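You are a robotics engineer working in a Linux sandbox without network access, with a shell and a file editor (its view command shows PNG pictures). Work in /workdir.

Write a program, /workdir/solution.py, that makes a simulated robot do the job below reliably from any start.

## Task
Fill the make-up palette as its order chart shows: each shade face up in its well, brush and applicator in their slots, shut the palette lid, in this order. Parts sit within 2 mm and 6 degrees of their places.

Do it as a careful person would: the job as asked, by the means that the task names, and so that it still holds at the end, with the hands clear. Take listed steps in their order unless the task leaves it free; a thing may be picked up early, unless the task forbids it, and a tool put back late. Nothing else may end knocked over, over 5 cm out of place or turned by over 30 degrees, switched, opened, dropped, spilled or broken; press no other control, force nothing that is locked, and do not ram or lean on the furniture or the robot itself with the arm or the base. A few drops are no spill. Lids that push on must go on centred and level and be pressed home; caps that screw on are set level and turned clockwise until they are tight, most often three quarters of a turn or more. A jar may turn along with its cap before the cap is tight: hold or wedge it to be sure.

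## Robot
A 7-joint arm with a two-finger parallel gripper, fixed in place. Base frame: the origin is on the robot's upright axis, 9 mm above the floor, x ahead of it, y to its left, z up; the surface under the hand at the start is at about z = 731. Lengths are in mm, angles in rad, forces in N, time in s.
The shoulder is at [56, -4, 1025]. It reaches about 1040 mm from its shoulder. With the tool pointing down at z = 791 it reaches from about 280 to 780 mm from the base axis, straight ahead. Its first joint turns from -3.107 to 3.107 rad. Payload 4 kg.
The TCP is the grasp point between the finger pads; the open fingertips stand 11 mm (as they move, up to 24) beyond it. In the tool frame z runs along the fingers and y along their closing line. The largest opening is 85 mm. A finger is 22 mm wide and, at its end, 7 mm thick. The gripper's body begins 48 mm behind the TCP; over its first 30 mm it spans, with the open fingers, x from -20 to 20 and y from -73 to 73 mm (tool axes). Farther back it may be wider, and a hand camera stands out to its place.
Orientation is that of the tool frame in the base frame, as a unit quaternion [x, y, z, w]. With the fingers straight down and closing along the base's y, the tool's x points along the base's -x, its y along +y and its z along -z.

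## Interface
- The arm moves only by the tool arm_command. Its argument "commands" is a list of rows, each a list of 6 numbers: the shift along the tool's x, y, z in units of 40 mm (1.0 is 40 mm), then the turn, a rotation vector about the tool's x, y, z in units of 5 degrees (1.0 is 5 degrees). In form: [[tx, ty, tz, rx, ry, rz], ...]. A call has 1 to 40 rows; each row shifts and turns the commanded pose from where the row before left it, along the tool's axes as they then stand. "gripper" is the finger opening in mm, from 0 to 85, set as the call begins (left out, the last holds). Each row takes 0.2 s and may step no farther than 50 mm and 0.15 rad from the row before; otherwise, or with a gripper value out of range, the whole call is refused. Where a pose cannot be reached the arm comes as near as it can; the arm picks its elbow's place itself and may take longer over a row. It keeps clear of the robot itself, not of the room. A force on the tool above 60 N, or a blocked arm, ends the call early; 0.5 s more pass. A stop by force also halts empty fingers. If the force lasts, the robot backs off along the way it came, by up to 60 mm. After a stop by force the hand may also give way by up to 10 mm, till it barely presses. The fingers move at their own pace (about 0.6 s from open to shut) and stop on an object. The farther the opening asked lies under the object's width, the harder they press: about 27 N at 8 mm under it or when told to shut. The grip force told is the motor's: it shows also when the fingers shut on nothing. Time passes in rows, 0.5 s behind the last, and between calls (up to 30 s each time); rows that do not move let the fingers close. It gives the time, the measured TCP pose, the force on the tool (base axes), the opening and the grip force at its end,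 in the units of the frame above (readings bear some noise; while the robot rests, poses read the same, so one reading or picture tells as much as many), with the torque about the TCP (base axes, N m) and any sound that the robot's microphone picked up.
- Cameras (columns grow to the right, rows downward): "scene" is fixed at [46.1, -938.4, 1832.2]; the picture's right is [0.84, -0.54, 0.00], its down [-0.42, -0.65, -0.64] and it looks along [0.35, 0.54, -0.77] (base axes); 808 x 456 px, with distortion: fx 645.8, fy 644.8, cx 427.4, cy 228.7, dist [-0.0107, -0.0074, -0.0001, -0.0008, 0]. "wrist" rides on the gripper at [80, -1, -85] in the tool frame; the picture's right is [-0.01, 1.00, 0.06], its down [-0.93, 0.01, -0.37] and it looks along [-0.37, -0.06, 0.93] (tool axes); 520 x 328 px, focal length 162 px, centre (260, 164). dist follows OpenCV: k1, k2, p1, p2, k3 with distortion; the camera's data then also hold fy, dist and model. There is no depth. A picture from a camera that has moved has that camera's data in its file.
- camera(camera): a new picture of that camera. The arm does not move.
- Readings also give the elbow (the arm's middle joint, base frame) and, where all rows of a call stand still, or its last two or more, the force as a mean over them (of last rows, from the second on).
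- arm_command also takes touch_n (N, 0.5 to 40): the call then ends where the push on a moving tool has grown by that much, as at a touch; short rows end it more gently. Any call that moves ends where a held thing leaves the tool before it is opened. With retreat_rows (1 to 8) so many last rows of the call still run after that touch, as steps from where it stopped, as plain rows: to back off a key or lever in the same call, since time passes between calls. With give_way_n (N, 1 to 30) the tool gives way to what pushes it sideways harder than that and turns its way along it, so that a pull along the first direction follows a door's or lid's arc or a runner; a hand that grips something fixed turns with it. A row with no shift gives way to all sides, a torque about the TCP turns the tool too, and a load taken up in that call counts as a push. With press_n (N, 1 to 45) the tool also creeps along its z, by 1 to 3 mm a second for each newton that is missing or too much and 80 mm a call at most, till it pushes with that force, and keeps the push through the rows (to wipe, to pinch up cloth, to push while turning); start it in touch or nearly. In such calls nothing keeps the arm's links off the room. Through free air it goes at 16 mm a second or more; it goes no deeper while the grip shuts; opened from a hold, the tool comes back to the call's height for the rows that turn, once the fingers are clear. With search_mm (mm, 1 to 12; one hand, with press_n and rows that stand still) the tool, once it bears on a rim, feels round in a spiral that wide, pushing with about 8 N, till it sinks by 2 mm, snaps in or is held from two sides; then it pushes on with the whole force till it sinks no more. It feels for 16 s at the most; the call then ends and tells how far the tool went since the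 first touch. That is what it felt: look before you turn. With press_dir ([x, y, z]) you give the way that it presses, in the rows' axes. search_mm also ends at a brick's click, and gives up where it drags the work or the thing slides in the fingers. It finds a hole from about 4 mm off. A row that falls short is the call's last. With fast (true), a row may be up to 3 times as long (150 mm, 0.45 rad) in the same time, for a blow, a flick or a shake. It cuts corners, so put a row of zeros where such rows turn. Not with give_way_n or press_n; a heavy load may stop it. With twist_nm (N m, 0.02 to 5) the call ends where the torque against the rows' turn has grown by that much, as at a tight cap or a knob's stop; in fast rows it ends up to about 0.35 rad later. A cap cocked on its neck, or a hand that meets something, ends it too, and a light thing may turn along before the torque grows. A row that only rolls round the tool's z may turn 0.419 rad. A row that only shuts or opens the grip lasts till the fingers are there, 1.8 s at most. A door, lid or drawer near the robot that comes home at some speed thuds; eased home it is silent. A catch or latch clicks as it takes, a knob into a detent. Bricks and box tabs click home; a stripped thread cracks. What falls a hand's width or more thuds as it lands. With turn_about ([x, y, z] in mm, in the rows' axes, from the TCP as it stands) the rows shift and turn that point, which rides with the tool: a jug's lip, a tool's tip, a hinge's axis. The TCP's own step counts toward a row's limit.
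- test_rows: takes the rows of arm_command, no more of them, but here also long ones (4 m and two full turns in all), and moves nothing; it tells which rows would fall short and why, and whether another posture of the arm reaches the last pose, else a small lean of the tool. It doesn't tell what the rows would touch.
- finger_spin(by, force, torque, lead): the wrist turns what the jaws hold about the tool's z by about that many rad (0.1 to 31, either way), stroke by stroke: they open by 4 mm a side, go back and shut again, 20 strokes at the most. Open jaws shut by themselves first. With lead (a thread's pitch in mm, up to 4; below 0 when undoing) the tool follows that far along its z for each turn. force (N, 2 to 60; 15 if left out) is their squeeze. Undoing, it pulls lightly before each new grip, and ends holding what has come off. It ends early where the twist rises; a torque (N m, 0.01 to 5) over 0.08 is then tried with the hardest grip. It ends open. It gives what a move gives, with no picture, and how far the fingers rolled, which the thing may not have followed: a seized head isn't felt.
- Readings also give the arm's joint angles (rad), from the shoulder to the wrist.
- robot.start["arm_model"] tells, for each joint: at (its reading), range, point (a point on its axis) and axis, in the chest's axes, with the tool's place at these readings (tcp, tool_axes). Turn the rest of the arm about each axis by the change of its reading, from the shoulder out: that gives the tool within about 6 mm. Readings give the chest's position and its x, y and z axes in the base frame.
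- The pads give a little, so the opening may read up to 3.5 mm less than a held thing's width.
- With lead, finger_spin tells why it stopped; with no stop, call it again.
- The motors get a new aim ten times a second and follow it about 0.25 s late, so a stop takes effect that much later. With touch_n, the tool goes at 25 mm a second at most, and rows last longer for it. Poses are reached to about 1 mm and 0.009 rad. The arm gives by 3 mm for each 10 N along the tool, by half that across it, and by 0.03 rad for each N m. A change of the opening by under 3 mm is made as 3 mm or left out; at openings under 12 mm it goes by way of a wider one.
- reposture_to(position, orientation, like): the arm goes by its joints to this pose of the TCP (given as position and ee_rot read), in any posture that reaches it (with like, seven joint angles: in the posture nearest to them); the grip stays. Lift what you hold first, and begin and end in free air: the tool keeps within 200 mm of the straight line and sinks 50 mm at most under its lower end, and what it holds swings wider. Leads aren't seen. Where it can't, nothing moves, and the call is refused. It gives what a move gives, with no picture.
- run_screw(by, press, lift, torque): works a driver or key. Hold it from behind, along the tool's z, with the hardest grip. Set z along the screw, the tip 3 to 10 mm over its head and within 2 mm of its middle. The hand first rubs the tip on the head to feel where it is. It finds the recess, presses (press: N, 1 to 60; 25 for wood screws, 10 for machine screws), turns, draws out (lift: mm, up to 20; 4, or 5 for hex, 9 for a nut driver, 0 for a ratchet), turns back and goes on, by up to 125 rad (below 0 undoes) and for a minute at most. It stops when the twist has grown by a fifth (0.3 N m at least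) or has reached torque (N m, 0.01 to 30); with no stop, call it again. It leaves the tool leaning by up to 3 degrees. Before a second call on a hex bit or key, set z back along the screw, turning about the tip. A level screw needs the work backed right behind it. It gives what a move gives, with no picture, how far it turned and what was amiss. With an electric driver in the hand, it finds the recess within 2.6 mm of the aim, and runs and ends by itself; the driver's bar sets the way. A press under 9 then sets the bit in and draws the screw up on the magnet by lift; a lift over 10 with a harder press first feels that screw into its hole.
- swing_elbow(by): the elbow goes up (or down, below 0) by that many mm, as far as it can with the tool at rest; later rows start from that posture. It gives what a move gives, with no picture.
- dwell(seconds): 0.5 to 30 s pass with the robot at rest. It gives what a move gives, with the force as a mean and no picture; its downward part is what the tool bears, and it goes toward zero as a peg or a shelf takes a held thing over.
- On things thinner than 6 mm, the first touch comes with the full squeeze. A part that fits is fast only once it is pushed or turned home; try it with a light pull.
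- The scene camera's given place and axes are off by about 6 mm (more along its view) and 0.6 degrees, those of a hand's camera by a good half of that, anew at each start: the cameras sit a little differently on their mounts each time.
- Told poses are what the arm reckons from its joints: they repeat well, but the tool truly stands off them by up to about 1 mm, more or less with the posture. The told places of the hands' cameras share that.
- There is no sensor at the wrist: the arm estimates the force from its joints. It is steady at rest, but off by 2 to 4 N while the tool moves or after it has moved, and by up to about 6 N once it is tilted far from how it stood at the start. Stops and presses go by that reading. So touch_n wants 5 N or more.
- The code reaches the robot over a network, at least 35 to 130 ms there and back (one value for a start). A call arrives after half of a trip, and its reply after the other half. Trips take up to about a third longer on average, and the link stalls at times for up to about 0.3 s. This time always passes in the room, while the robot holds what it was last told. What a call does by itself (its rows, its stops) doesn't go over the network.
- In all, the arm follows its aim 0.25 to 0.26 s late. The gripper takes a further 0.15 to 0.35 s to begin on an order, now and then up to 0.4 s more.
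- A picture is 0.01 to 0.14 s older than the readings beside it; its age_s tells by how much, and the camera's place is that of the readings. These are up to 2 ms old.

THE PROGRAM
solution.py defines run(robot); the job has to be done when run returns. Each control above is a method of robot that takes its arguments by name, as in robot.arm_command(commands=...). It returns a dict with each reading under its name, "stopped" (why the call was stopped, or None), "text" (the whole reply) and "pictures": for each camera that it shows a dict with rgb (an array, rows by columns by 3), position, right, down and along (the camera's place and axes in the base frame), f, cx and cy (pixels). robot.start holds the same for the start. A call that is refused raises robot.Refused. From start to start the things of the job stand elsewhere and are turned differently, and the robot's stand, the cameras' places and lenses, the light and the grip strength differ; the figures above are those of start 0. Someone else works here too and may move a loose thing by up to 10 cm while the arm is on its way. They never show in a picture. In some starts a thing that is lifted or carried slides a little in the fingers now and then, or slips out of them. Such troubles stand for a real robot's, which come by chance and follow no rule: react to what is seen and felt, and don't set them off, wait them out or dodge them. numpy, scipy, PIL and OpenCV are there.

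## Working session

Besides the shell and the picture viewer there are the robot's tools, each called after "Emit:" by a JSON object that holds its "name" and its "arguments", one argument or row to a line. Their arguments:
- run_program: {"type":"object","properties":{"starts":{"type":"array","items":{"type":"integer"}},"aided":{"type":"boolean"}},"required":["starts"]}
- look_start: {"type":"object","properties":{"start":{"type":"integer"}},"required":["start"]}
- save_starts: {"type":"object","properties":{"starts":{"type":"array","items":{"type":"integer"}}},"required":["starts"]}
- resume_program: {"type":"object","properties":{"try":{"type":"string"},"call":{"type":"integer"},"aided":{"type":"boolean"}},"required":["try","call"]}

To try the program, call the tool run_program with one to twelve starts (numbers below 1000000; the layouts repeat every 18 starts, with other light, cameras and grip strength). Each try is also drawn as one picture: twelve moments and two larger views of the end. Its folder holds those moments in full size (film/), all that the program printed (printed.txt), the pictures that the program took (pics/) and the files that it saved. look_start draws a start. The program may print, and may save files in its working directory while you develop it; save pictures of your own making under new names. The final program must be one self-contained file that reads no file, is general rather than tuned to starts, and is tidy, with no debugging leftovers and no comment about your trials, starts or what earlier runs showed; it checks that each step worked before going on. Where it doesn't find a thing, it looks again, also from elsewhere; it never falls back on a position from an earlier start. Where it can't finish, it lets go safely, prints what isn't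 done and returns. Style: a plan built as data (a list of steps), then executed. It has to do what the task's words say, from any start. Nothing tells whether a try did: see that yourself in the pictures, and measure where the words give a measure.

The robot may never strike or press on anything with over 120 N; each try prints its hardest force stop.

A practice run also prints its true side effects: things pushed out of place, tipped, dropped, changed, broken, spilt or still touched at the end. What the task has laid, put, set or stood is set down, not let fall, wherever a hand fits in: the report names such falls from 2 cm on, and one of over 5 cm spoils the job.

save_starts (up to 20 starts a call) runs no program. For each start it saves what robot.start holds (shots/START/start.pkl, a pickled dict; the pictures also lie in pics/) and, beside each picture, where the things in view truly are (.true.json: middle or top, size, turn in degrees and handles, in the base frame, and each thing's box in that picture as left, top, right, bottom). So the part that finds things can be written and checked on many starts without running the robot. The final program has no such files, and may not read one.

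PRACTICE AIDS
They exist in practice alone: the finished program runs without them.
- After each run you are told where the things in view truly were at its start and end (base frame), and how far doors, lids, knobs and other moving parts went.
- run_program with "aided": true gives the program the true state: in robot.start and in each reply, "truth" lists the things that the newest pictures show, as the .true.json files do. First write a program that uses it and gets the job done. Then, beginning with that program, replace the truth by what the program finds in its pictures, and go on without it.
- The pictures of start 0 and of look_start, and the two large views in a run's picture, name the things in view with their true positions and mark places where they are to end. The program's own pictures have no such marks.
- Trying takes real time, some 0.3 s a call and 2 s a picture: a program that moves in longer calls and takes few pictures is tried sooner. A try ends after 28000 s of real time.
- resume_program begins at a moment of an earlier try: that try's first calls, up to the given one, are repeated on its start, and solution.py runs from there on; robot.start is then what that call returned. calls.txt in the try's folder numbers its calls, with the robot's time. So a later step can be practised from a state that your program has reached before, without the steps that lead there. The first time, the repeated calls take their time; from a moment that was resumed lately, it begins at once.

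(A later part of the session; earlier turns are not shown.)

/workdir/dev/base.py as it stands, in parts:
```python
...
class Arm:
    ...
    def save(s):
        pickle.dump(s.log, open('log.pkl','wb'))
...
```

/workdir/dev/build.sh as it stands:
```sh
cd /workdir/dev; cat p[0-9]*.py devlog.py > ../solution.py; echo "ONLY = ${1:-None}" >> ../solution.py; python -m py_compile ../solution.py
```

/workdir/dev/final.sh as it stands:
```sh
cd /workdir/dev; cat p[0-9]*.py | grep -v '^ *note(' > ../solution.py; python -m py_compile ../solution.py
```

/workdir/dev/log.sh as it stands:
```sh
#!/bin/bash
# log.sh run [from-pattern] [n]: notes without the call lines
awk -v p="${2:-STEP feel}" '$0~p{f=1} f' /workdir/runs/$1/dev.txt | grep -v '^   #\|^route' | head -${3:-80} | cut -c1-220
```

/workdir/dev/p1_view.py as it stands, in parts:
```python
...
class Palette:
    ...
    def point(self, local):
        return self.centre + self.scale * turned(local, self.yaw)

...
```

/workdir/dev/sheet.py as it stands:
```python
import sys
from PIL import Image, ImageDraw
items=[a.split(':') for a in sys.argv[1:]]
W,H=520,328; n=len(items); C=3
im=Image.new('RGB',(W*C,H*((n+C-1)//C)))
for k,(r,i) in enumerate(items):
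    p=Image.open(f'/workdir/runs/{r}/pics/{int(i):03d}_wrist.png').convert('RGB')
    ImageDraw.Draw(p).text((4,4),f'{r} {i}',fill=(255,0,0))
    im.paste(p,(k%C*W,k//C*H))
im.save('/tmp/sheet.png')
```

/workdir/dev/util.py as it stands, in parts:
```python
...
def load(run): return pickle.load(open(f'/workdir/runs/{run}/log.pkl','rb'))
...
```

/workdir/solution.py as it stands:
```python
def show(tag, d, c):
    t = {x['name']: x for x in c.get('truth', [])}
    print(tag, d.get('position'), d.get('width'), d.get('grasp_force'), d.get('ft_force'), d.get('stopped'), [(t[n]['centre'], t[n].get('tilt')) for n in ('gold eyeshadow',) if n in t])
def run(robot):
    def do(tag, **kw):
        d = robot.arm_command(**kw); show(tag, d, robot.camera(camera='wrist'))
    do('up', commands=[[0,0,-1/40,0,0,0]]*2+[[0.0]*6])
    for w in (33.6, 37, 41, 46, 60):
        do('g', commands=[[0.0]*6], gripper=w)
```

View /tmp/z.png

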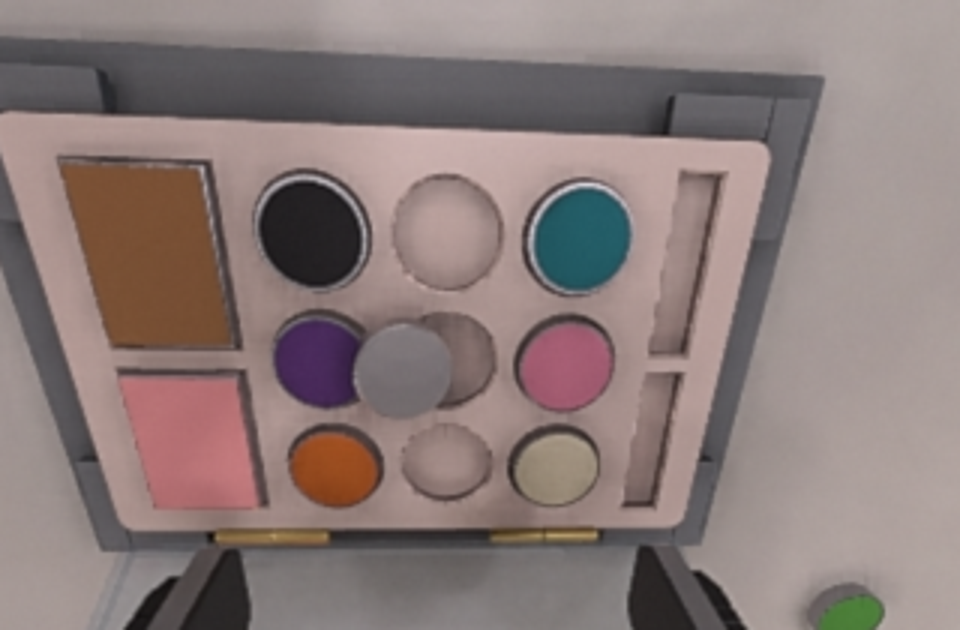

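```bash
cd /workdir; bash dev/build.sh "[0,2,5,8,11]"
```

```text
(no output)
```

Emit:
{"name": "run_program", "arguments": {
  "starts": [233,226],
  "aided": true
}}

```text
start 233: the program ran to its end; ended at 363 s after 233 calls; force stops 0; side effects: none; picture: runs/031_start233/film.png
truly, at the start (base frame, mm): cream eyeshadow middle [719.0, 170.0, 746.0], turned 172.0 degrees; gold eyeshadow middle [679.0, -490.0, 746.0], turned -36.0 degrees; orange eyeshadow middle [672.0, 245.0, 746.0], turned 81.0 degrees; pink eyeshadow middle [472.0, -61.0, 746.0], turned 70.0 degrees; red eyeshadow middle [752.0, -190.0, 746.0], turned -175.0 degrees; purple eyeshadow middle [641.0, 37.0, 746.0], turned -7.0 degrees; teal eyeshadow middle [526.0, 42.0, 746.0], turned -160.0 degrees; brown eyeshadow middle [485.0, -153.0, 746.0], turned -122.0 degrees; black eyeshadow middle [665.0, -361.0, 746.0], turned 75.0 degrees; pink blusher middle [828.0, 53.0, 746.0], turned 13.0 degrees; brown bronzer middle [438.0, 121.0, 746.0], turned -118.0 degrees; eye brush middle [712.0, -417.0, 745.0], turned -69.0 degrees; sponge applicator middle [607.0, -353.0, 745.0], turned -68.0 degrees; palette lid middle [698.0, -139.0, 808.0], turned to 113.3 degrees (shut 0.0, open 125.0); palette case middle [612.0, -131.0, 751.0], turned -95.0 degrees; green eyeshadow middle [732.0, 29.0, 746.0], turned -105.0 degrees
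truly, at the end (base frame, mm): cream eyeshadow middle [648.0, -90.0, 755.0], turned 166.0 degrees; gold eyeshadow middle [645.0, -123.0, 755.0], turned -14.0 degrees; orange eyeshadow middle [642.0, -156.0, 755.0], turned 64.0 degrees; pink eyeshadow middle [472.0, -61.0, 746.0], turned 70.0 degrees; red eyeshadow middle [752.0, -190.0, 746.0], turned -175.0 degrees; purple eyeshadow middle [641.0, 37.0, 746.0], turned -7.0 degrees; teal eyeshadow middle [526.0, 42.0, 746.0], turned -160.0 degrees; brown eyeshadow middle [485.0, -153.0, 746.0], turned -122.0 degrees; black eyeshadow middle [665.0, -361.0, 746.0], turned 75.0 degrees; pink blusher middle [631.0, -193.0, 755.0], turned 85.0 degrees; brown bronzer middle [438.0, 121.0, 746.0], turned -118.0 degrees; eye brush middle [643.0, -61.0, 755.0], turned -96.0 degrees; sponge applicator middle [607.0, -353.0, 745.0], turned -68.0 degrees; palette lid middle [698.0, -139.0, 807.0], turned to 114.1 degrees (shut 0.0, open 125.0); palette case middle [611.0, -131.0, 751.0], turned -95.0 degrees; green eyeshadow middle [732.0, 29.0, 746.0], turned -105.0 degrees
truly, parts that move: palette lid turns from 0 (shut) to 125 (open) degrees: 113.3 at the start, 113.3 to 114.1 on the way, 114.1 at the end
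Setback in step 'fill the hinge-side left round well': the fingers did not close on the part
The palette is filled and shut.

start 226: the program ran to its end; ended at 241 s after 165 calls; force stops 0; side effects: none; picture: runs/031_start226/film.png
truly, at the start (base frame, mm): cream eyeshadow middle [617.0, -345.0, 748.0], turned -109.0 degrees; gold eyeshadow middle [700.0, 155.0, 748.0], turned -12.0 degrees; orange eyeshadow middle [627.0, -223.0, 748.0], turned 82.0 degrees; pink eyeshadow middle [595.0, -406.0, 748.0], turned -140.0 degrees; red eyeshadow middle [713.0, 357.0, 748.0], turned 50.0 degrees; purple eyeshadow middle [405.0, 76.0, 748.0], turned -107.0 degrees; teal eyeshadow middle [787.0, 118.0, 748.0], turned 71.0 degrees; brown eyeshadow middle [429.0, -117.0, 748.0], turned -123.0 degrees; black eyeshadow middle [689.0, 238.0, 748.0], turned -79.0 degrees; pink blusher middle [532.0, -278.0, 748.0], turned -114.0 degrees; brown bronzer middle [443.0, 168.0, 748.0], turned -109.0 degrees; eye brush middle [448.0, -201.0, 747.0], turned -88.0 degrees; sponge applicator middle [684.0, -261.0, 747.0], turned -88.0 degrees; palette lid middle [675.0, -43.0, 811.0], turned to 125.0 degrees (shut 0.0, open 125.0); palette case middle [564.0, -43.0, 754.0], turned -90.0 degrees; blue eyeshadow middle [551.0, -192.0, 748.0], turned -89.0 degrees
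truly, at the end (base frame, mm): cream eyeshadow middle [601.0, 7.0, 759.0], turned -94.0 degrees; gold eyeshadow middle [601.0, -30.0, 759.0], turned -26.0 degrees; orange eyeshadow middle [601.0, -68.0, 759.0], turned 99.0 degrees; pink eyeshadow middle [595.0, -406.0, 748.0], turned -140.0 degrees; red eyeshadow middle [713.0, 357.0, 748.0], turned 50.0 degrees; purple eyeshadow middle [405.0, 76.0, 748.0], turned -107.0 degrees; teal eyeshadow middle [787.0, 118.0, 748.0], turned 71.0 degrees; brown eyeshadow middle [429.0, -117.0, 748.0], turned -123.0 degrees; black eyeshadow middle [689.0, 238.0, 748.0], turned -79.0 degrees; pink blusher middle [592.0, -112.0, 759.0], turned -90.0 degrees; brown bronzer middle [443.0, 168.0, 748.0], turned -109.0 degrees; eye brush middle [593.0, 41.0, 758.0], turned -90.0 degrees; sponge applicator middle [684.0, -261.0, 747.0], turned -88.0 degrees; palette lid middle [675.0, -42.0, 811.0], turned to 125.0 degrees (shut 0.0, open 125.0); palette case middle [563.0, -43.0, 754.0], turned -90.0 degrees; green eyeshadow middle [632.0, 152.0, 748.0], turned -76.0 degrees
truly, parts that move: palette lid turns from 0 (shut) to 125 (open) degrees: 125 at the start, 125 to 125 on the way, 125 at the end
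The palette is filled and shut.
```

```bash
cd /workdir; grep -h -B4 '^free' runs/031_start233/dev.txt | cut -c1-130 | tail -18; grep -h '^free' runs/031_start226/dev.txt; bash dev/log.sh 031_start233 'STEP fill the hinge-side left' 9; bash dev/final.sh; python /tmp/unused.py; awk 'length>100' solution.py; cp solution.py dev/final_v2.py
```

```text
--
in -0.93 [0. 0. 0.] TRUE [[642.0, -156.0, 757.0], 64.0, 0]
   #135 arm_ 1 {'gripper': 29.5} t 214.0 [641.1, -155.7, 782.6] w 29.7 F [-0.7, 0.9, -0.5] q7 0.8   
   #136 arm_ 2 {} t 215.1 [641.4, -155.5, 785.0] w 29.7 F [0.4, 1.7, -0.6] q7 0.8   
   #137 arm_ 1 {'gripper': 36.7} t 216.2 [641.4, -155.5, 784.8] w 36.4 F [0.4, 1.7, -0.6] q7 0.8   
free 36.4 TRUE [[642.0, -155.0, 755.0], 64.0, 0]
--
in -0.45 [0. 0. 0.] TRUE [[645.0, -123.0, 758.0], -14.0, 0]
   #177 arm_ 1 {'gripper': 29.5} t 279.2 [644.1, -122.5, 782.7] w 29.7 F [-0.5, 0.2, 0.5] q7 0.6   
   #178 arm_ 2 {} t 280.3 [644.3, -122.9, 784.8] w 29.7 F [-0.7, -0.9, 0.3] q7 0.6   
   #179 arm_ 1 {'gripper': 36.7} t 281.3 [644.2, -122.8, 784.7] w 36.7 F [-0.7, -0.9, 0.2] q7 0.6   
free 36.7 TRUE [[645.0, -123.0, 755.0], -14.0, 0]
--
   #219 arm_ 1 {'gripper': 12.6} t 345.6 [639.5, -60.7, 780.2] w 13.2 F [-0.3, 0.1, 1.2] q7 0.6   
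   #220 arm_ 1 {'gripper': 12.6} t 346.5 [639.5, -60.8, 780.2] w 13.2 F [-0.4, 0.1, 1.3] q7 0.6   
   #221 arm_ 2 {} t 347.5 [640.2, -61.5, 783.5] w 13.2 F [-0.7, -0.6, -0.2] q7 0.6   
   #222 arm_ 1 {'gripper': 20.2} t 348.8 [640.2, -61.5, 783.4] w 19.9 F [-0.7, -0.5, -0.1] q7 0.6   
free 19.9 TRUE [[643.0, -61.0, 755.0], -96.0, 0]
free 47.2 TRUE [[592.0, -113.0, 759.0], -90.0, 0]
free 40.3 TRUE [[601.0, 8.0, 759.0], -94.0, 0]
free 40.9 TRUE [[601.0, -68.0, 759.0], 99.0, 0]
free 40.9 TRUE [[601.0, -30.0, 759.0], -26.0, 0]
free 21.4 TRUE [[593.0, 41.0, 758.0], -90.0, 0]
STEP fill the hinge-side left round well
locate 2 P(round [717.5 170.3 749.4] y0.0 w2 d6.9 p0.0 b0.0)
fitted P(round [718.2 169.2 749.4] y0.0 w2 d6.9 p0.1 b0.0) 1.0 TRUE [[719.0, 170.0, 746.0], 172.0, 0]
grasp G([718.2 169.2 763.7] [0. 0. 0.] w26.2 o41 tw0 True)
floor 0.73
pick 21.3 26.16 0.73 TRUE [[739.0, 96.0, 746.0], 172.0, 0]
TROUBLE the fingers did not close on the part
locate 2 P(round [738.   94.8 749.4] y0.0 w2 d6.5 p0.0 b0.0)
locate 2 P(round [738.3  96.8 749.4] y0.0 w2 d6.5 p0.0 b0.0)
unused global run
undefined ['fault']
```

Emit:
{"name": "run_program", "arguments": {
  "starts": [3006,3007,3008,3009,3010,3011,3012,3013,3014]
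}}

```text
start 3006: the program ran to its end; ended at 736 s after 507 calls; force stops 0; side effects: none; picture: runs/032_start3006/film.png
truly, at the start (base frame, mm): cream eyeshadow middle [379.0, -517.0, 736.0], turned 161.0 degrees; gold eyeshadow middle [348.0, 133.0, 736.0], turned -135.0 degrees; orange eyeshadow middle [582.0, 133.0, 736.0], turned -139.0 degrees; pink eyeshadow middle [730.0, -10.0, 736.0], turned 176.0 degrees; red eyeshadow middle [377.0, -113.0, 736.0], turned 16.0 degrees; purple eyeshadow middle [404.0, -225.0, 736.0], turned -78.0 degrees; teal eyeshadow middle [740.0, -310.0, 736.0], turned -3.0 degrees; brown eyeshadow middle [387.0, -18.0, 736.0], turned 45.0 degrees; black eyeshadow middle [323.0, -249.0, 736.0], turned -61.0 degrees; pink blusher middle [762.0, 161.0, 736.0], turned 119.0 degrees; brown bronzer middle [722.0, 99.0, 736.0], turned 39.0 degrees; eye brush middle [604.0, -434.0, 734.0], turned -75.0 degrees; sponge applicator middle [505.0, -514.0, 737.0], turned -109.0 degrees; palette lid middle [637.0, -169.0, 807.0], turned to 111.3 degrees (shut 0.0, open 125.0); green eyeshadow middle [631.0, 8.0, 736.0], turned -74.0 degrees; palette case middle [541.0, -163.0, 741.0], turned -94.0 degrees
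truly, at the end (base frame, mm): cream eyeshadow middle [579.0, -116.0, 747.0], turned -173.0 degrees; gold eyeshadow middle [577.0, -153.0, 747.0], turned -155.0 degrees; orange eyeshadow middle [575.0, -189.0, 747.0], turned -142.0 degrees; pink eyeshadow middle [542.0, -113.0, 747.0], turned -113.0 degrees; red eyeshadow middle [540.0, -150.0, 747.0], turned 27.0 degrees; purple eyeshadow middle [537.0, -187.0, 747.0], turned -66.0 degrees; teal eyeshadow middle [505.0, -111.0, 747.0], turned -22.0 degrees; brown eyeshadow middle [503.0, -148.0, 747.0], turned 41.0 degrees; black eyeshadow middle [501.0, -185.0, 747.0], turned -34.0 degrees; pink blusher middle [563.0, -233.0, 747.0], turned 86.0 degrees; brown bronzer middle [506.0, -228.0, 747.0], turned 87.0 degrees; eye brush middle [573.0, -83.0, 746.0], turned -94.0 degrees; sponge applicator middle [515.0, -79.0, 746.0], turned 86.0 degrees; palette lid middle [538.0, -163.0, 754.0], turned to -0.0 degrees (shut 0.0, open 125.0); palette case middle [539.0, -163.0, 741.0], turned -94.0 degrees; blue eyeshadow middle [453.0, -341.0, 736.0], turned -86.0 degrees
truly, parts that move: palette lid turns from 0 (shut) to 125 (open) degrees: 111.3 at the start, -0 to 113.2 on the way, -0 at the end
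Setback in step 'fill the front tool slot': stopped in row 4: the held thing left the tool; the commanded pose is now the measured one
The palette is filled and shut.

start 3007: the program ran to its end; ended at 749 s after 528 calls; force stops 0; side effects: none; picture: runs/032_start3007/film.png
truly, at the start (base frame, mm): cream eyeshadow middle [435.0, 209.0, 748.0], turned 53.0 degrees; gold eyeshadow middle [447.0, 43.0, 748.0], turned -162.0 degrees; orange eyeshadow middle [684.0, 382.0, 748.0], turned 87.0 degrees; pink eyeshadow middle [669.0, 108.0, 748.0], turned -42.0 degrees; red eyeshadow middle [474.0, 478.0, 748.0], turned -130.0 degrees; purple eyeshadow middle [633.0, 571.0, 748.0], turned -144.0 degrees; teal eyeshadow middle [763.0, -20.0, 748.0], turned -98.0 degrees; brown eyeshadow middle [540.0, 492.0, 748.0], turned 123.0 degrees; black eyeshadow middle [355.0, 581.0, 748.0], turned 64.0 degrees; pink blusher middle [476.0, 555.0, 748.0], turned -46.0 degrees; brown bronzer middle [338.0, 221.0, 748.0], turned 102.0 degrees; eye brush middle [483.0, -3.0, 747.0], turned -118.0 degrees; sponge applicator middle [673.0, -29.0, 747.0], turned -103.0 degrees; palette lid middle [644.0, 266.0, 818.0], turned to 112.3 degrees (shut 0.0, open 125.0); blue eyeshadow middle [546.0, 101.0, 748.0], turned -68.0 degrees; palette case middle [548.0, 265.0, 754.0], turned -89.0 degrees
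truly, at the end (base frame, mm): cream eyeshadow middle [583.0, 313.0, 759.0], turned 39.0 degrees; gold eyeshadow middle [584.0, 277.0, 759.0], turned -161.0 degrees; orange eyeshadow middle [584.0, 240.0, 759.0], turned 135.0 degrees; pink eyeshadow middle [547.0, 313.0, 759.0], turned -81.0 degrees; red eyeshadow middle [548.0, 276.0, 759.0], turned -157.0 degrees; purple eyeshadow middle [548.0, 240.0, 759.0], turned -167.0 degrees; teal eyeshadow middle [510.0, 313.0, 759.0], turned -122.0 degrees; brown eyeshadow middle [511.0, 276.0, 759.0], turned 94.0 degrees; black eyeshadow middle [511.0, 239.0, 759.0], turned 37.0 degrees; pink blusher middle [576.0, 197.0, 759.0], turned -89.0 degrees; brown bronzer middle [520.0, 196.0, 759.0], turned 91.0 degrees; eye brush middle [575.0, 345.0, 758.0], turned -89.0 degrees; sponge applicator middle [518.0, 344.0, 758.0], turned -90.0 degrees; palette lid middle [546.0, 264.0, 766.0], turned to -0.0 degrees (shut 0.0, open 125.0); palette case middle [547.0, 264.0, 754.0], turned -89.0 degrees; blue eyeshadow middle [546.0, 101.0, 748.0], turned -68.0 degrees
truly, parts that move: palette lid turns from 0 (shut) to 125 (open) degrees: 112.3 at the start, -0 to 113.9 on the way, -0 at the end
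Setback in step 'fill the hinge-side tool slot': the fingers did not close on the part
The palette is filled and shut.

start 3008: the program ran to its end; ended at 715 s after 497 calls; force stops 0; side effects: none; picture: runs/032_start3008/film.png
truly, at the start (base frame, mm): cream eyeshadow middle [740.0, 67.0, 748.0], turned -116.0 degrees; gold eyeshadow middle [484.0, 69.0, 748.0], turned -121.0 degrees; orange eyeshadow middle [426.0, -39.0, 748.0], turned -119.0 degrees; pink eyeshadow middle [418.0, 177.0, 748.0], turned -10.0 degrees; red eyeshadow middle [361.0, 201.0, 748.0], turned -165.0 degrees; purple eyeshadow middle [466.0, 323.0, 748.0], turned 35.0 degrees; teal eyeshadow middle [397.0, 468.0, 748.0], turned 58.0 degrees; brown eyeshadow middle [658.0, -147.0, 748.0], turned 71.0 degrees; black eyeshadow middle [696.0, 267.0, 748.0], turned -135.0 degrees; pink blusher middle [743.0, -33.0, 748.0], turned -143.0 degrees; brown bronzer middle [322.0, 417.0, 748.0], turned 1.0 degrees; eye brush middle [529.0, -16.0, 747.0], turned -67.0 degrees; sponge applicator middle [528.0, -159.0, 747.0], turned -79.0 degrees; palette lid middle [685.0, 206.0, 808.0], turned to 125.0 degrees (shut 0.0, open 125.0); grey swab cup middle [540.0, -332.0, 765.0], turned -45.0 degrees; blue eyeshadow middle [571.0, 45.0, 748.0], turned -52.0 degrees
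truly, at the end (base frame, mm): cream eyeshadow middle [611.0, 248.0, 758.0], turned 158.0 degrees; gold eyeshadow middle [614.0, 212.0, 758.0], turned -115.0 degrees; orange eyeshadow middle [617.0, 177.0, 758.0], turned -113.0 degrees; pink eyeshadow middle [576.0, 245.0, 758.0], turned -21.0 degrees; red eyeshadow middle [579.0, 210.0, 758.0], turned -175.0 degrees; purple eyeshadow middle [582.0, 174.0, 758.0], turned 24.0 degrees; teal eyeshadow middle [540.0, 242.0, 758.0], turned 33.0 degrees; brown eyeshadow middle [543.0, 207.0, 758.0], turned 76.0 degrees; black eyeshadow middle [546.0, 171.0, 758.0], turned 102.0 degrees; pink blusher middle [612.0, 134.0, 758.0], turned -85.0 degrees; brown bronzer middle [557.0, 130.0, 758.0], turned -85.0 degrees; eye brush middle [601.0, 278.0, 757.0], turned -85.0 degrees; sponge applicator middle [545.0, 274.0, 757.0], turned -85.0 degrees; palette lid middle [579.0, 197.0, 765.0], turned to -0.0 degrees (shut 0.0, open 125.0); palette case middle [580.0, 197.0, 753.0], turned -85.0 degrees; blue eyeshadow middle [571.0, 45.0, 748.0], turned -52.0 degrees
truly, parts that move: palette lid turns from 0 (shut) to 125 (open) degrees: 125 at the start, -0 to 125 on the way, -0 at the end
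Setback in step 'fill the middle left round well': the fingers did not close on the part
The palette is filled and shut.

start 3009: the program ran to its end; ended at 772 s after 519 calls; force stops 0; side effects: none; picture: runs/032_start3009/film.png
truly, at the start (base frame, mm): cream eyeshadow middle [537.0, 320.0, 753.0], turned -175.0 degrees; gold eyeshadow middle [477.0, 154.0, 753.0], turned 31.0 degrees; orange eyeshadow middle [713.0, -146.0, 753.0], turned -3.0 degrees; pink eyeshadow middle [730.0, 145.0, 753.0], turned -83.0 degrees; red eyeshadow middle [604.0, 339.0, 753.0], turned 172.0 degrees; purple eyeshadow middle [648.0, 203.0, 753.0], turned 149.0 degrees; teal eyeshadow middle [423.0, 248.0, 753.0], turned -170.0 degrees; brown eyeshadow middle [407.0, -70.0, 753.0], turned 162.0 degrees; black eyeshadow middle [674.0, -38.0, 753.0], turned -109.0 degrees; pink blusher middle [771.0, 386.0, 753.0], turned 22.0 degrees; brown bronzer middle [527.0, -182.0, 753.0], turned 134.0 degrees; eye brush middle [434.0, -180.0, 752.0], turned -84.0 degrees; sponge applicator middle [664.0, -309.0, 752.0], turned -126.0 degrees; palette lid middle [661.0, 26.0, 813.0], turned to 117.9 degrees (shut 0.0, open 125.0); palette case middle [570.0, 34.0, 758.0], turned -95.0 degrees; green eyeshadow middle [642.0, 292.0, 753.0], turned -49.0 degrees
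truly, at the end (base frame, mm): cream eyeshadow middle [608.0, 75.0, 763.0], turned 166.0 degrees; gold eyeshadow middle [605.0, 43.0, 763.0], turned 21.0 degrees; orange eyeshadow middle [602.0, 10.0, 763.0], turned 6.0 degrees; pink eyeshadow middle [575.0, 78.0, 763.0], turned -8.0 degrees; red eyeshadow middle [572.0, 46.0, 763.0], turned 166.0 degrees; purple eyeshadow middle [569.0, 13.0, 763.0], turned 130.0 degrees; teal eyeshadow middle [543.0, 81.0, 763.0], turned 169.0 degrees; brown eyeshadow middle [540.0, 48.0, 763.0], turned 167.0 degrees; black eyeshadow middle [537.0, 16.0, 763.0], turned 9.0 degrees; pink blusher middle [592.0, -27.0, 763.0], turned 85.0 degrees; brown bronzer middle [542.0, -23.0, 763.0], turned 85.0 degrees; eye brush middle [603.0, 105.0, 762.0], turned -95.0 degrees; sponge applicator middle [552.0, 109.0, 762.0], turned -95.0 degrees; palette lid middle [570.0, 35.0, 769.0], turned to -0.0 degrees (shut 0.0, open 125.0); palette case middle [571.0, 34.0, 758.0], turned -95.0 degrees; blue eyeshadow middle [471.0, -107.0, 753.0], turned -63.0 degrees
truly, parts that move: palette lid turns from 0 (shut) to 125 (open) degrees: 117.9 at the start, -0 to 118.3 on the way, -0 at the end
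Setback in step 'fill the front right round well': stopped in row 7: the held thing left the tool; the commanded pose is now the measured one
The palette is filled and shut.

start 3010: the program ran to its end; ended at 705 s after 466 calls; force stops 0; side effects: none; picture: runs/032_start3010/film.png
truly, at the start (base frame, mm): cream eyeshadow middle [738.0, -112.0, 739.0], turned 132.0 degrees; gold eyeshadow middle [328.0, 214.0, 739.0], turned 146.0 degrees; orange eyeshadow middle [621.0, 457.0, 739.0], turned -88.0 degrees; pink eyeshadow middle [765.0, 118.0, 739.0], turned -125.0 degrees; red eyeshadow middle [474.0, 395.0, 739.0], turned -157.0 degrees; purple eyeshadow middle [504.0, 156.0, 739.0], turned -18.0 degrees; teal eyeshadow middle [430.0, 496.0, 739.0], turned -57.0 degrees; brown eyeshadow middle [562.0, 90.0, 739.0], turned -150.0 degrees; black eyeshadow middle [521.0, 341.0, 739.0], turned 131.0 degrees; pink blusher middle [461.0, 632.0, 739.0], turned 134.0 degrees; brown bronzer middle [517.0, 571.0, 739.0], turned 139.0 degrees; eye brush middle [712.0, -3.0, 738.0], turned -36.0 degrees; sponge applicator middle [764.0, -11.0, 738.0], turned -73.0 degrees; palette lid middle [719.0, 307.0, 804.0], turned to 118.1 degrees (shut 0.0, open 125.0); green eyeshadow middle [521.0, 501.0, 739.0], turned -47.0 degrees
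truly, at the end (base frame, mm): cream eyeshadow middle [639.0, 301.0, 749.0], turned 159.0 degrees; gold eyeshadow middle [663.0, 274.0, 749.0], turned 148.0 degrees; orange eyeshadow middle [687.0, 248.0, 749.0], turned -86.0 degrees; pink eyeshadow middle [612.0, 277.0, 749.0], turned -112.0 degrees; red eyeshadow middle [637.0, 250.0, 749.0], turned -150.0 degrees; purple eyeshadow middle [660.0, 224.0, 749.0], turned 0.0 degrees; teal eyeshadow middle [586.0, 254.0, 749.0], turned -59.0 degrees; brown eyeshadow middle [610.0, 227.0, 749.0], turned -128.0 degrees; black eyeshadow middle [634.0, 200.0, 749.0], turned 138.0 degrees; pink blusher middle [708.0, 211.0, 749.0], turned 132.0 degrees; brown bronzer middle [668.0, 174.0, 749.0], turned 132.0 degrees; eye brush middle [613.0, 319.0, 748.0], turned -49.0 degrees; sponge applicator middle [570.0, 282.0, 748.0], turned -48.0 degrees; palette lid middle [644.0, 241.0, 756.0], turned to -0.0 degrees (shut 0.0, open 125.0); palette case middle [645.0, 241.0, 744.0], turned -48.0 degrees; blue eyeshadow middle [656.0, 84.0, 739.0], turned -70.0 degrees
truly, parts that move: palette lid turns from 0 (shut) to 125 (open) degrees: 118.1 at the start, -0 to 125 on the way, -0 at the end
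The palette is filled and shut.

start 3011: the program ran to its end; ended at 815 s after 520 calls; force stops 0; side effects: none; picture: runs/032_start3011/film.png
truly, at the start (base frame, mm): cream eyeshadow middle [749.0, 31.0, 744.0], turned -87.0 degrees; gold eyeshadow middle [367.0, 1.0, 744.0], turned 166.0 degrees; orange eyeshadow middle [581.0, -242.0, 744.0], turned 0.0 degrees; pink eyeshadow middle [602.0, 308.0, 744.0], turned 112.0 degrees; red eyeshadow middle [449.0, 416.0, 744.0], turned -130.0 degrees; purple eyeshadow middle [549.0, 373.0, 744.0], turned 3.0 degrees; teal eyeshadow middle [688.0, -41.0, 744.0], turned 25.0 degrees; brown eyeshadow middle [677.0, 429.0, 744.0], turned 87.0 degrees; black eyeshadow middle [757.0, 172.0, 744.0], turned -38.0 degrees; pink blusher middle [471.0, 153.0, 744.0], turned 19.0 degrees; brown bronzer middle [513.0, 303.0, 744.0], turned 34.0 degrees; eye brush middle [487.0, -88.0, 743.0], turned -69.0 degrees; sponge applicator middle [702.0, -172.0, 743.0], turned -83.0 degrees; palette lid middle [685.0, 132.0, 810.0], turned to 113.5 degrees (shut 0.0, open 125.0); blue eyeshadow middle [519.0, -32.0, 744.0], turned -81.0 degrees; palette case middle [593.0, 128.0, 749.0], turned -87.0 degrees
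truly, at the end (base frame, mm): cream eyeshadow middle [626.0, 177.0, 754.0], turned -106.0 degrees; gold eyeshadow middle [628.0, 142.0, 754.0], turned 159.0 degrees; orange eyeshadow middle [629.0, 108.0, 754.0], turned 2.0 degrees; pink eyeshadow middle [591.0, 175.0, 754.0], turned 100.0 degrees; red eyeshadow middle [593.0, 141.0, 754.0], turned -153.0 degrees; purple eyeshadow middle [595.0, 106.0, 754.0], turned -10.0 degrees; teal eyeshadow middle [557.0, 174.0, 754.0], turned 27.0 degrees; brown eyeshadow middle [558.0, 139.0, 754.0], turned 92.0 degrees; black eyeshadow middle [560.0, 104.0, 754.0], turned -39.0 degrees; pink blusher middle [623.0, 67.0, 754.0], turned 92.0 degrees; brown bronzer middle [570.0, 64.0, 754.0], turned 93.0 degrees; eye brush middle [618.0, 208.0, 753.0], turned -88.0 degrees; sponge applicator middle [563.0, 205.0, 753.0], turned -87.0 degrees; palette lid middle [593.0, 129.0, 761.0], turned to -0.0 degrees (shut 0.0, open 125.0); palette case middle [594.0, 129.0, 749.0], turned -87.0 degrees; blue eyeshadow middle [519.0, -32.0, 744.0], turned -81.0 degrees
truly, parts that move: palette lid turns from 0 (shut) to 125 (open) degrees: 113.5 at the start, -0 to 115.4 on the way, -0 at the end
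The palette is filled and shut.

start 3012: the program ran to its end; ended at 793 s after 531 calls; force stops 0; side effects: none; picture: runs/032_start3012/film.png
truly, at the start (base frame, mm): cream eyeshadow middle [529.0, -96.0, 751.0], turned 165.0 degrees; gold eyeshadow middle [634.0, 462.0, 751.0], turned -128.0 degrees; orange eyeshadow middle [750.0, 463.0, 751.0], turned 2.0 degrees; pink eyeshadow middle [634.0, 245.0, 751.0], turned -3.0 degrees; red eyeshadow middle [553.0, 326.0, 751.0], turned 170.0 degrees; purple eyeshadow middle [535.0, 274.0, 751.0], turned 105.0 degrees; teal eyeshadow middle [425.0, -261.0, 751.0], turned -31.0 degrees; brown eyeshadow middle [471.0, 365.0, 751.0], turned -160.0 degrees; black eyeshadow middle [479.0, 281.0, 751.0], turned 101.0 degrees; pink blusher middle [750.0, -83.0, 751.0], turned 161.0 degrees; brown bronzer middle [440.0, -85.0, 751.0], turned -55.0 degrees; eye brush middle [686.0, -78.0, 750.0], turned -78.0 degrees; sponge applicator middle [476.0, -129.0, 750.0], turned -94.0 degrees; palette lid middle [661.0, 101.0, 813.0], turned to 114.1 degrees (shut 0.0, open 125.0); palette case middle [574.0, 105.0, 756.0], turned -92.0 degrees; blue eyeshadow middle [474.0, -28.0, 751.0], turned -84.0 degrees
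truly, at the end (base frame, mm): cream eyeshadow middle [608.0, 148.0, 761.0], turned 163.0 degrees; gold eyeshadow middle [607.0, 115.0, 761.0], turned -125.0 degrees; orange eyeshadow middle [606.0, 82.0, 761.0], turned 3.0 degrees; pink eyeshadow middle [576.0, 149.0, 761.0], turned 84.0 degrees; red eyeshadow middle [575.0, 116.0, 761.0], turned 78.0 degrees; purple eyeshadow middle [573.0, 84.0, 761.0], turned 89.0 degrees; teal eyeshadow middle [543.0, 151.0, 761.0], turned -18.0 degrees; brown eyeshadow middle [542.0, 118.0, 761.0], turned -177.0 degrees; black eyeshadow middle [540.0, 85.0, 761.0], turned 84.0 degrees; pink blusher middle [597.0, 44.0, 761.0], turned 88.0 degrees; brown bronzer middle [546.0, 47.0, 761.0], turned -92.0 degrees; eye brush middle [602.0, 177.0, 760.0], turned -92.0 degrees; sponge applicator middle [551.0, 179.0, 760.0], turned -92.0 degrees; palette lid middle [573.0, 106.0, 767.0], turned to -0.0 degrees (shut 0.0, open 125.0); palette case middle [574.0, 105.0, 756.0], turned -92.0 degrees; blue eyeshadow middle [474.0, -28.0, 751.0], turned -84.0 degrees
truly, parts that move: palette lid turns from 0 (shut) to 125 (open) degrees: 114.1 at the start, -0 to 115 on the way, -0 at the end
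Setback in step 'fill the front oblong well': the fingers did not close on the part
Setback in step 'fill the middle centre round well': stopped in row 10: the held thing left the tool; the commanded pose is now the measured one
The palette is filled and shut.

start 3013: the program ran to its end; ended at 887 s after 603 calls; force stops 0; side effects: none; picture: runs/032_start3013/film.png
truly, at the start (base frame, mm): cream eyeshadow middle [427.0, 49.0, 739.0], turned -83.0 degrees; gold eyeshadow middle [761.0, 306.0, 739.0], turned -86.0 degrees; orange eyeshadow middle [783.0, 219.0, 739.0], turned -83.0 degrees; pink eyeshadow middle [342.0, 195.0, 739.0], turned -83.0 degrees; red eyeshadow middle [781.0, 146.0, 739.0], turned 59.0 degrees; purple eyeshadow middle [680.0, -142.0, 739.0], turned -161.0 degrees; teal eyeshadow middle [439.0, -33.0, 739.0], turned -126.0 degrees; brown eyeshadow middle [553.0, -183.0, 739.0], turned 60.0 degrees; black eyeshadow middle [608.0, 356.0, 739.0], turned 144.0 degrees; pink blusher middle [730.0, 103.0, 739.0], turned -128.0 degrees; brown bronzer middle [751.0, -114.0, 739.0], turned -168.0 degrees; eye brush middle [447.0, -156.0, 738.0], turned -131.0 degrees; sponge applicator middle [700.0, -240.0, 738.0], turned -60.0 degrees; palette lid middle [674.0, 56.0, 800.0], turned to 116.6 degrees (shut 0.0, open 125.0); grey swab cup middle [473.0, -513.0, 756.0], turned -36.0 degrees; blue eyeshadow middle [586.0, -132.0, 739.0], turned -71.0 degrees
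truly, at the end (base frame, mm): cream eyeshadow middle [617.0, 102.0, 749.0], turned -84.0 degrees; gold eyeshadow middle [617.0, 69.0, 749.0], turned -91.0 degrees; orange eyeshadow middle [616.0, 36.0, 749.0], turned -74.0 degrees; pink eyeshadow middle [584.0, 103.0, 749.0], turned -99.0 degrees; red eyeshadow middle [584.0, 70.0, 749.0], turned 65.0 degrees; purple eyeshadow middle [583.0, 37.0, 749.0], turned -162.0 degrees; teal eyeshadow middle [551.0, 103.0, 749.0], turned -127.0 degrees; brown eyeshadow middle [551.0, 71.0, 749.0], turned 72.0 degrees; black eyeshadow middle [550.0, 38.0, 749.0], turned 131.0 degrees; pink blusher middle [608.0, -2.0, 749.0], turned -91.0 degrees; brown bronzer middle [557.0, -1.0, 749.0], turned -91.0 degrees; eye brush middle [611.0, 132.0, 748.0], turned -92.0 degrees; sponge applicator middle [559.0, 133.0, 748.0], turned -91.0 degrees; palette lid middle [583.0, 59.0, 755.0], turned to -0.0 degrees (shut 0.0, open 125.0); palette case middle [584.0, 59.0, 744.0], turned -91.0 degrees; blue eyeshadow middle [586.0, -132.0, 739.0], turned -71.0 degrees
truly, parts that move: palette lid turns from 0 (shut) to 125 (open) degrees: 116.6 at the start, -0 to 116.8 on the way, -0 at the end
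Setback in step 'fill the front oblong well': the fingers did not close on the part
The palette is filled and shut.

start 3014: the program ran to its end; ended at 659 s after 459 calls; force stops 0; side effects: none; picture: runs/032_start3014/film.png
truly, at the start (base frame, mm): cream eyeshadow middle [719.0, 215.0, 744.0], turned 119.0 degrees; gold eyeshadow middle [518.0, 206.0, 744.0], turned -116.0 degrees; orange eyeshadow middle [456.0, -196.0, 744.0], turned 60.0 degrees; pink eyeshadow middle [393.0, -293.0, 744.0], turned 99.0 degrees; red eyeshadow middle [604.0, -185.0, 744.0], turned -169.0 degrees; purple eyeshadow middle [473.0, -280.0, 744.0], turned 53.0 degrees; teal eyeshadow middle [647.0, 283.0, 744.0], turned 102.0 degrees; brown eyeshadow middle [444.0, 102.0, 744.0], turned 61.0 degrees; black eyeshadow middle [405.0, 288.0, 744.0], turned -87.0 degrees; pink blusher middle [622.0, 157.0, 744.0], turned 106.0 degrees; brown bronzer middle [573.0, 228.0, 744.0], turned -149.0 degrees; eye brush middle [549.0, -247.0, 745.0], turned -126.0 degrees; sponge applicator middle [588.0, -364.0, 743.0], turned -76.0 degrees; palette lid middle [690.0, -1.0, 807.0], turned to 125.0 degrees (shut 0.0, open 125.0); palette case middle [579.0, 7.0, 750.0], turned -94.0 degrees; green eyeshadow middle [660.0, 222.0, 744.0], turned -94.0 degrees
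truly, at the end (base frame, mm): cream eyeshadow middle [620.0, 54.0, 755.0], turned 116.0 degrees; gold eyeshadow middle [616.0, 16.0, 755.0], turned -136.0 degrees; orange eyeshadow middle [614.0, -21.0, 755.0], turned 72.0 degrees; pink eyeshadow middle [582.0, 57.0, 755.0], turned 111.0 degrees; red eyeshadow middle [579.0, 19.0, 755.0], turned -158.0 degrees; purple eyeshadow middle [577.0, -18.0, 755.0], turned 65.0 degrees; teal eyeshadow middle [545.0, 59.0, 755.0], turned 83.0 degrees; brown eyeshadow middle [542.0, 21.0, 755.0], turned 57.0 degrees; black eyeshadow middle [540.0, -16.0, 755.0], turned -105.0 degrees; pink blusher middle [602.0, -64.0, 755.0], turned 86.0 degrees; brown bronzer middle [545.0, -60.0, 755.0], turned -94.0 degrees; eye brush middle [613.0, 87.0, 754.0], turned 86.0 degrees; sponge applicator middle [556.0, 92.0, 754.0], turned -94.0 degrees; palette lid middle [578.0, 6.0, 762.0], turned to -0.0 degrees (shut 0.0, open 125.0); palette case middle [579.0, 6.0, 750.0], turned -94.0 degrees; blue eyeshadow middle [477.0, -137.0, 744.0], turned -68.0 degrees
truly, parts that move: palette lid turns from 0 (shut) to 125 (open) degrees: 125 at the start, -0 to 125 on the way, -0 at the end
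The palette is filled and shut.
```

```bash
cd /workdir; python - <<'EOF'
import json,glob,numpy as np
from PIL import Image, ImageDraw
def held(s):
    return [f.replace('.json','.png') for f in sorted(glob.glob(f'runs/{s}/pics/*_wrist.json')) if json.load(open(f))['position'][2]<json.load(open(sorted(glob.glob(f'runs/{s}/pics/*_wrist.json'))[-5]))['position'][2]-15]
items=[('024_start216',-1,'flip'),('032_start3006',-1,'flip'),('032_start3007',-1,'up'),('032_start3014',-1,'up'),('032_start3014',-2,'flip'),('024_start224',-2,'up'),('032_start3006',-2,'up')]
im=Image.new('RGB',(220*len(items),620))
for k,(s,i,t) in enumerate(items):
    p=Image.open(held(s)[i]).convert('RGB').crop((232,150,266,246)).resize((220,620),Image.BICUBIC).point(lambda v:min(255,int(255*(v/255)**0.7)))
    ImageDraw.Draw(p).text((3,3),s[4:]+' '+t,fill=(255,0,0)); im.paste(p,(220*k,0))
im.save('/tmp/z.png')
EOF
grep -h -A8 '"sponge applicator"\|"eye brush"' shots/0/pics/*scene.true.json | tr -d ' \n' | head -c 700
```

```text
{"time_s":0.0,"things":[{"name":"creameyeshadow","centre":[379.0,-517.0,736.0],"size":[30.0,30.0,8.0],"yaw":161.0,"tilt":0,"foot_top_z":[731.0,740.0],"box":[448,377,464,394]},{"name":"goldeyeshadow","centre":[348.0,133.0,736.0],"size":[30.0,30.0,8.0],"yaw":-135.0,"tilt":0,"foot_top_z":[731.0,740.0],"box":[285,172,297,183]},{"name":"orangeeyeshadow","centre":[582.0,133.0,736.0],"size":[30.0,30.0,8.0],"yaw":-139.0,"tilt":0,"foot_top_z":[731.0,740.0],"box":[371,136,383,146]},{"name":"pinkeyeshadow","centre":[730.0,-10.0,736.0],"size":[30.0,30.0,8.0],"yaw":176.0,"tilt":0,"foot_top_z":[731.0,740.0],"box":[453,147,465,158]},{"name":"redeyeshadow","centre":[377.0,-113.0,736.0],"size":[30.0,30.0,8.0
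```

View /tmp/z.png

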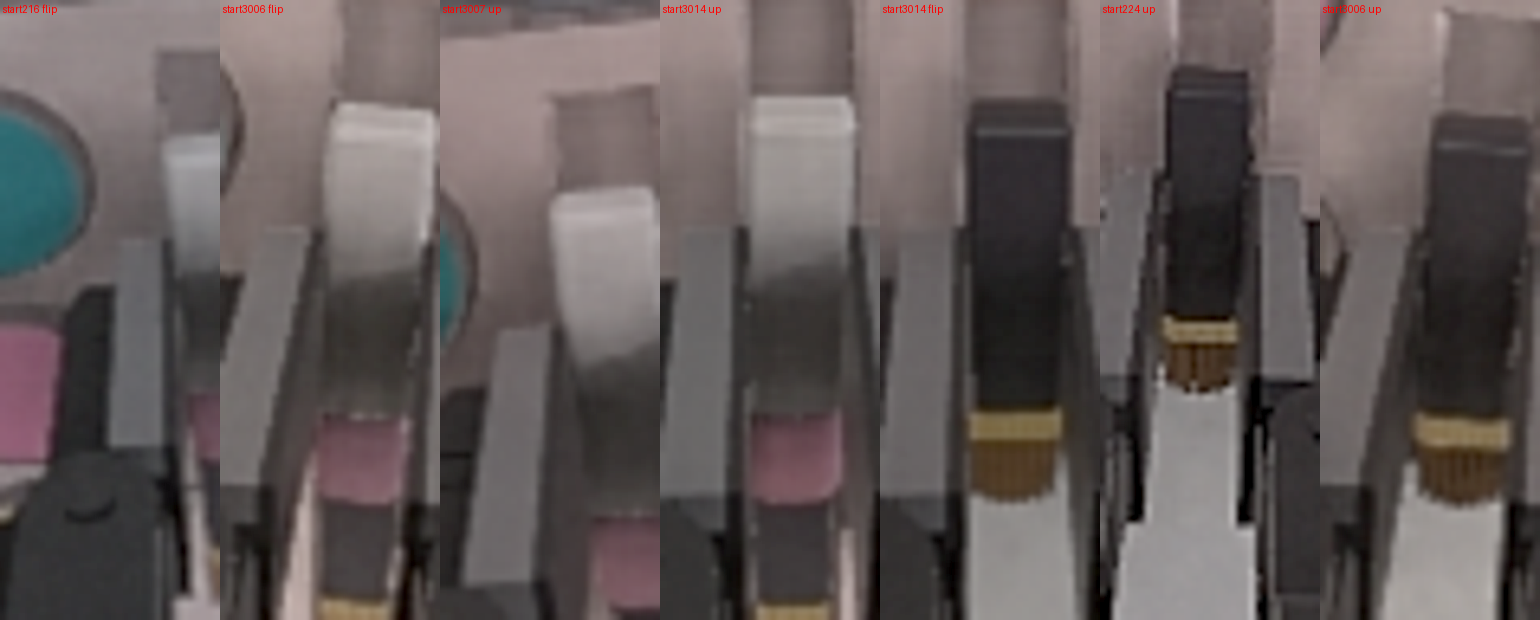

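```bash
cd /workdir; for d in runs/*/; do s=${d##*start}; s=${s%/}; l=$((s%18)); if [ -f $d/dev.txt ] && { [ $l = 0 ] || [ $l = 8 ]; }; then w=$([ $l = 0 ] && echo "front tool" || echo "hinge-side tool"); o=$(awk -v p="STEP fill the $w" '$0~p{f=1;next} /^STEP/{f=0} f' $d/dev.txt | grep -E '^(pick|aside|seat)' | sed -E 's/^([a-z]+).*TRUE \[\[[^]]*\], /\1 /; s/\]//' | tr '\n' ';'); [ -n "$o" ] && echo "$d L$l $o"; fi; done | cut -c1-220
```

```text
runs/017_start18/ L0 pick -99.0, 89;pick -137.0, 0;seat -94.0, 0;
runs/017_start8/ L8 pick 85.0, 91;pick -148.0, 90;pick 71.0, 90;pick 62.0, 90;pick 67.0, 91;pick 70.0, 91;pick 59.0, 90;pick 165.0, 90;pick -93.0, 0;pick -93.0, 0;pick -93.0, 0;
runs/018_start108/ L0 pick -95.0, 88;aside -179.0, 88;aside -139.0, 90;aside -139.0, 90;pick -137.0, 90;aside -138.0, 45;aside -138.0, 38;aside -138.0, 0;pick -138.0, 0;seat -94.0, 0;
runs/018_start8/ L8 pick 72.0, 90;aside -100.0, 45;aside -99.0, 42;aside -100.0, 0;pick -100.0, 0;seat -94.0, 0;
runs/020_start36/ L0 pick -53.0, 90;aside -79.0, 90;pick 69.0, 90;aside -133.0, 46;pick -133.0, 0;seat -94.0, 0;
runs/020_start44/ L8 pick 89.0, 90;aside -110.0, 45;pick -110.0, 0;seat -93.0, 0;
```

```bash
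cd /workdir; python - <<'EOF'
import json,glob,numpy as np
for s in ('024_start224','032_start3014','020_start44','018_start8','032_start3006','020_start36','018_start108'):
    fs=sorted(glob.glob(f'runs/{s}/pics/*_wrist.json'))
    print(s, np.round(json.load(open(fs[-1]))['right'],1), [(f[-14:-11],[int(x) for x in json.load(open(f))['position'][:2]]) for f in fs[-20:-6] if json.load(open(f))['position'][2]>925][:5])
EOF
```

```text
024_start224 [-0.9  0.  -0.3] [('370', [505, -222]), ('391', [514, -157]), ('420', [465, -274]), ('438', [555, -179])]
032_start3014 [ 0.9 -0.   0.4] [('364', [508, -225]), ('385', [515, -161]), ('416', [472, -282]), ('434', [536, -182])]
020_start44 [-1.  -0.  -0.2] [('308', [396, 89]), ('336', [503, -224]), ('358', [514, -162]), ('385', [467, -280]), ('403', [555, -185])]
018_start8 [-0.  1.  0.] [('014', [542, -130]), ('016', [418, -369]), ('019', [240, -233]), ('021', [500, 23]), ('024', [514, 95])]
032_start3006 [ 1.  -0.   0.3] [('389', [535, -372]), ('418', [449, -444]), ('436', [445, -324]), ('457', [346, -227]), ('478', [341, -171])]
020_start36 [ 1.  -0.   0.1] [('358', [337, -16]), ('389', [530, -378]), ('417', [442, -449]), ('436', [405, -387]), ('458', [342, -269])]
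018_start108 [0.1 1.  0. ] [('016', [419, -370]), ('018', [244, -236]), ('021', [468, -148]), ('023', [480, -82]), ('026', [462, -225])]
```

```bash
cd /workdir; python dev/sheet.py 032_start3006:418 032_start3014:364 020_start36:417
```

```text
(no output)
```

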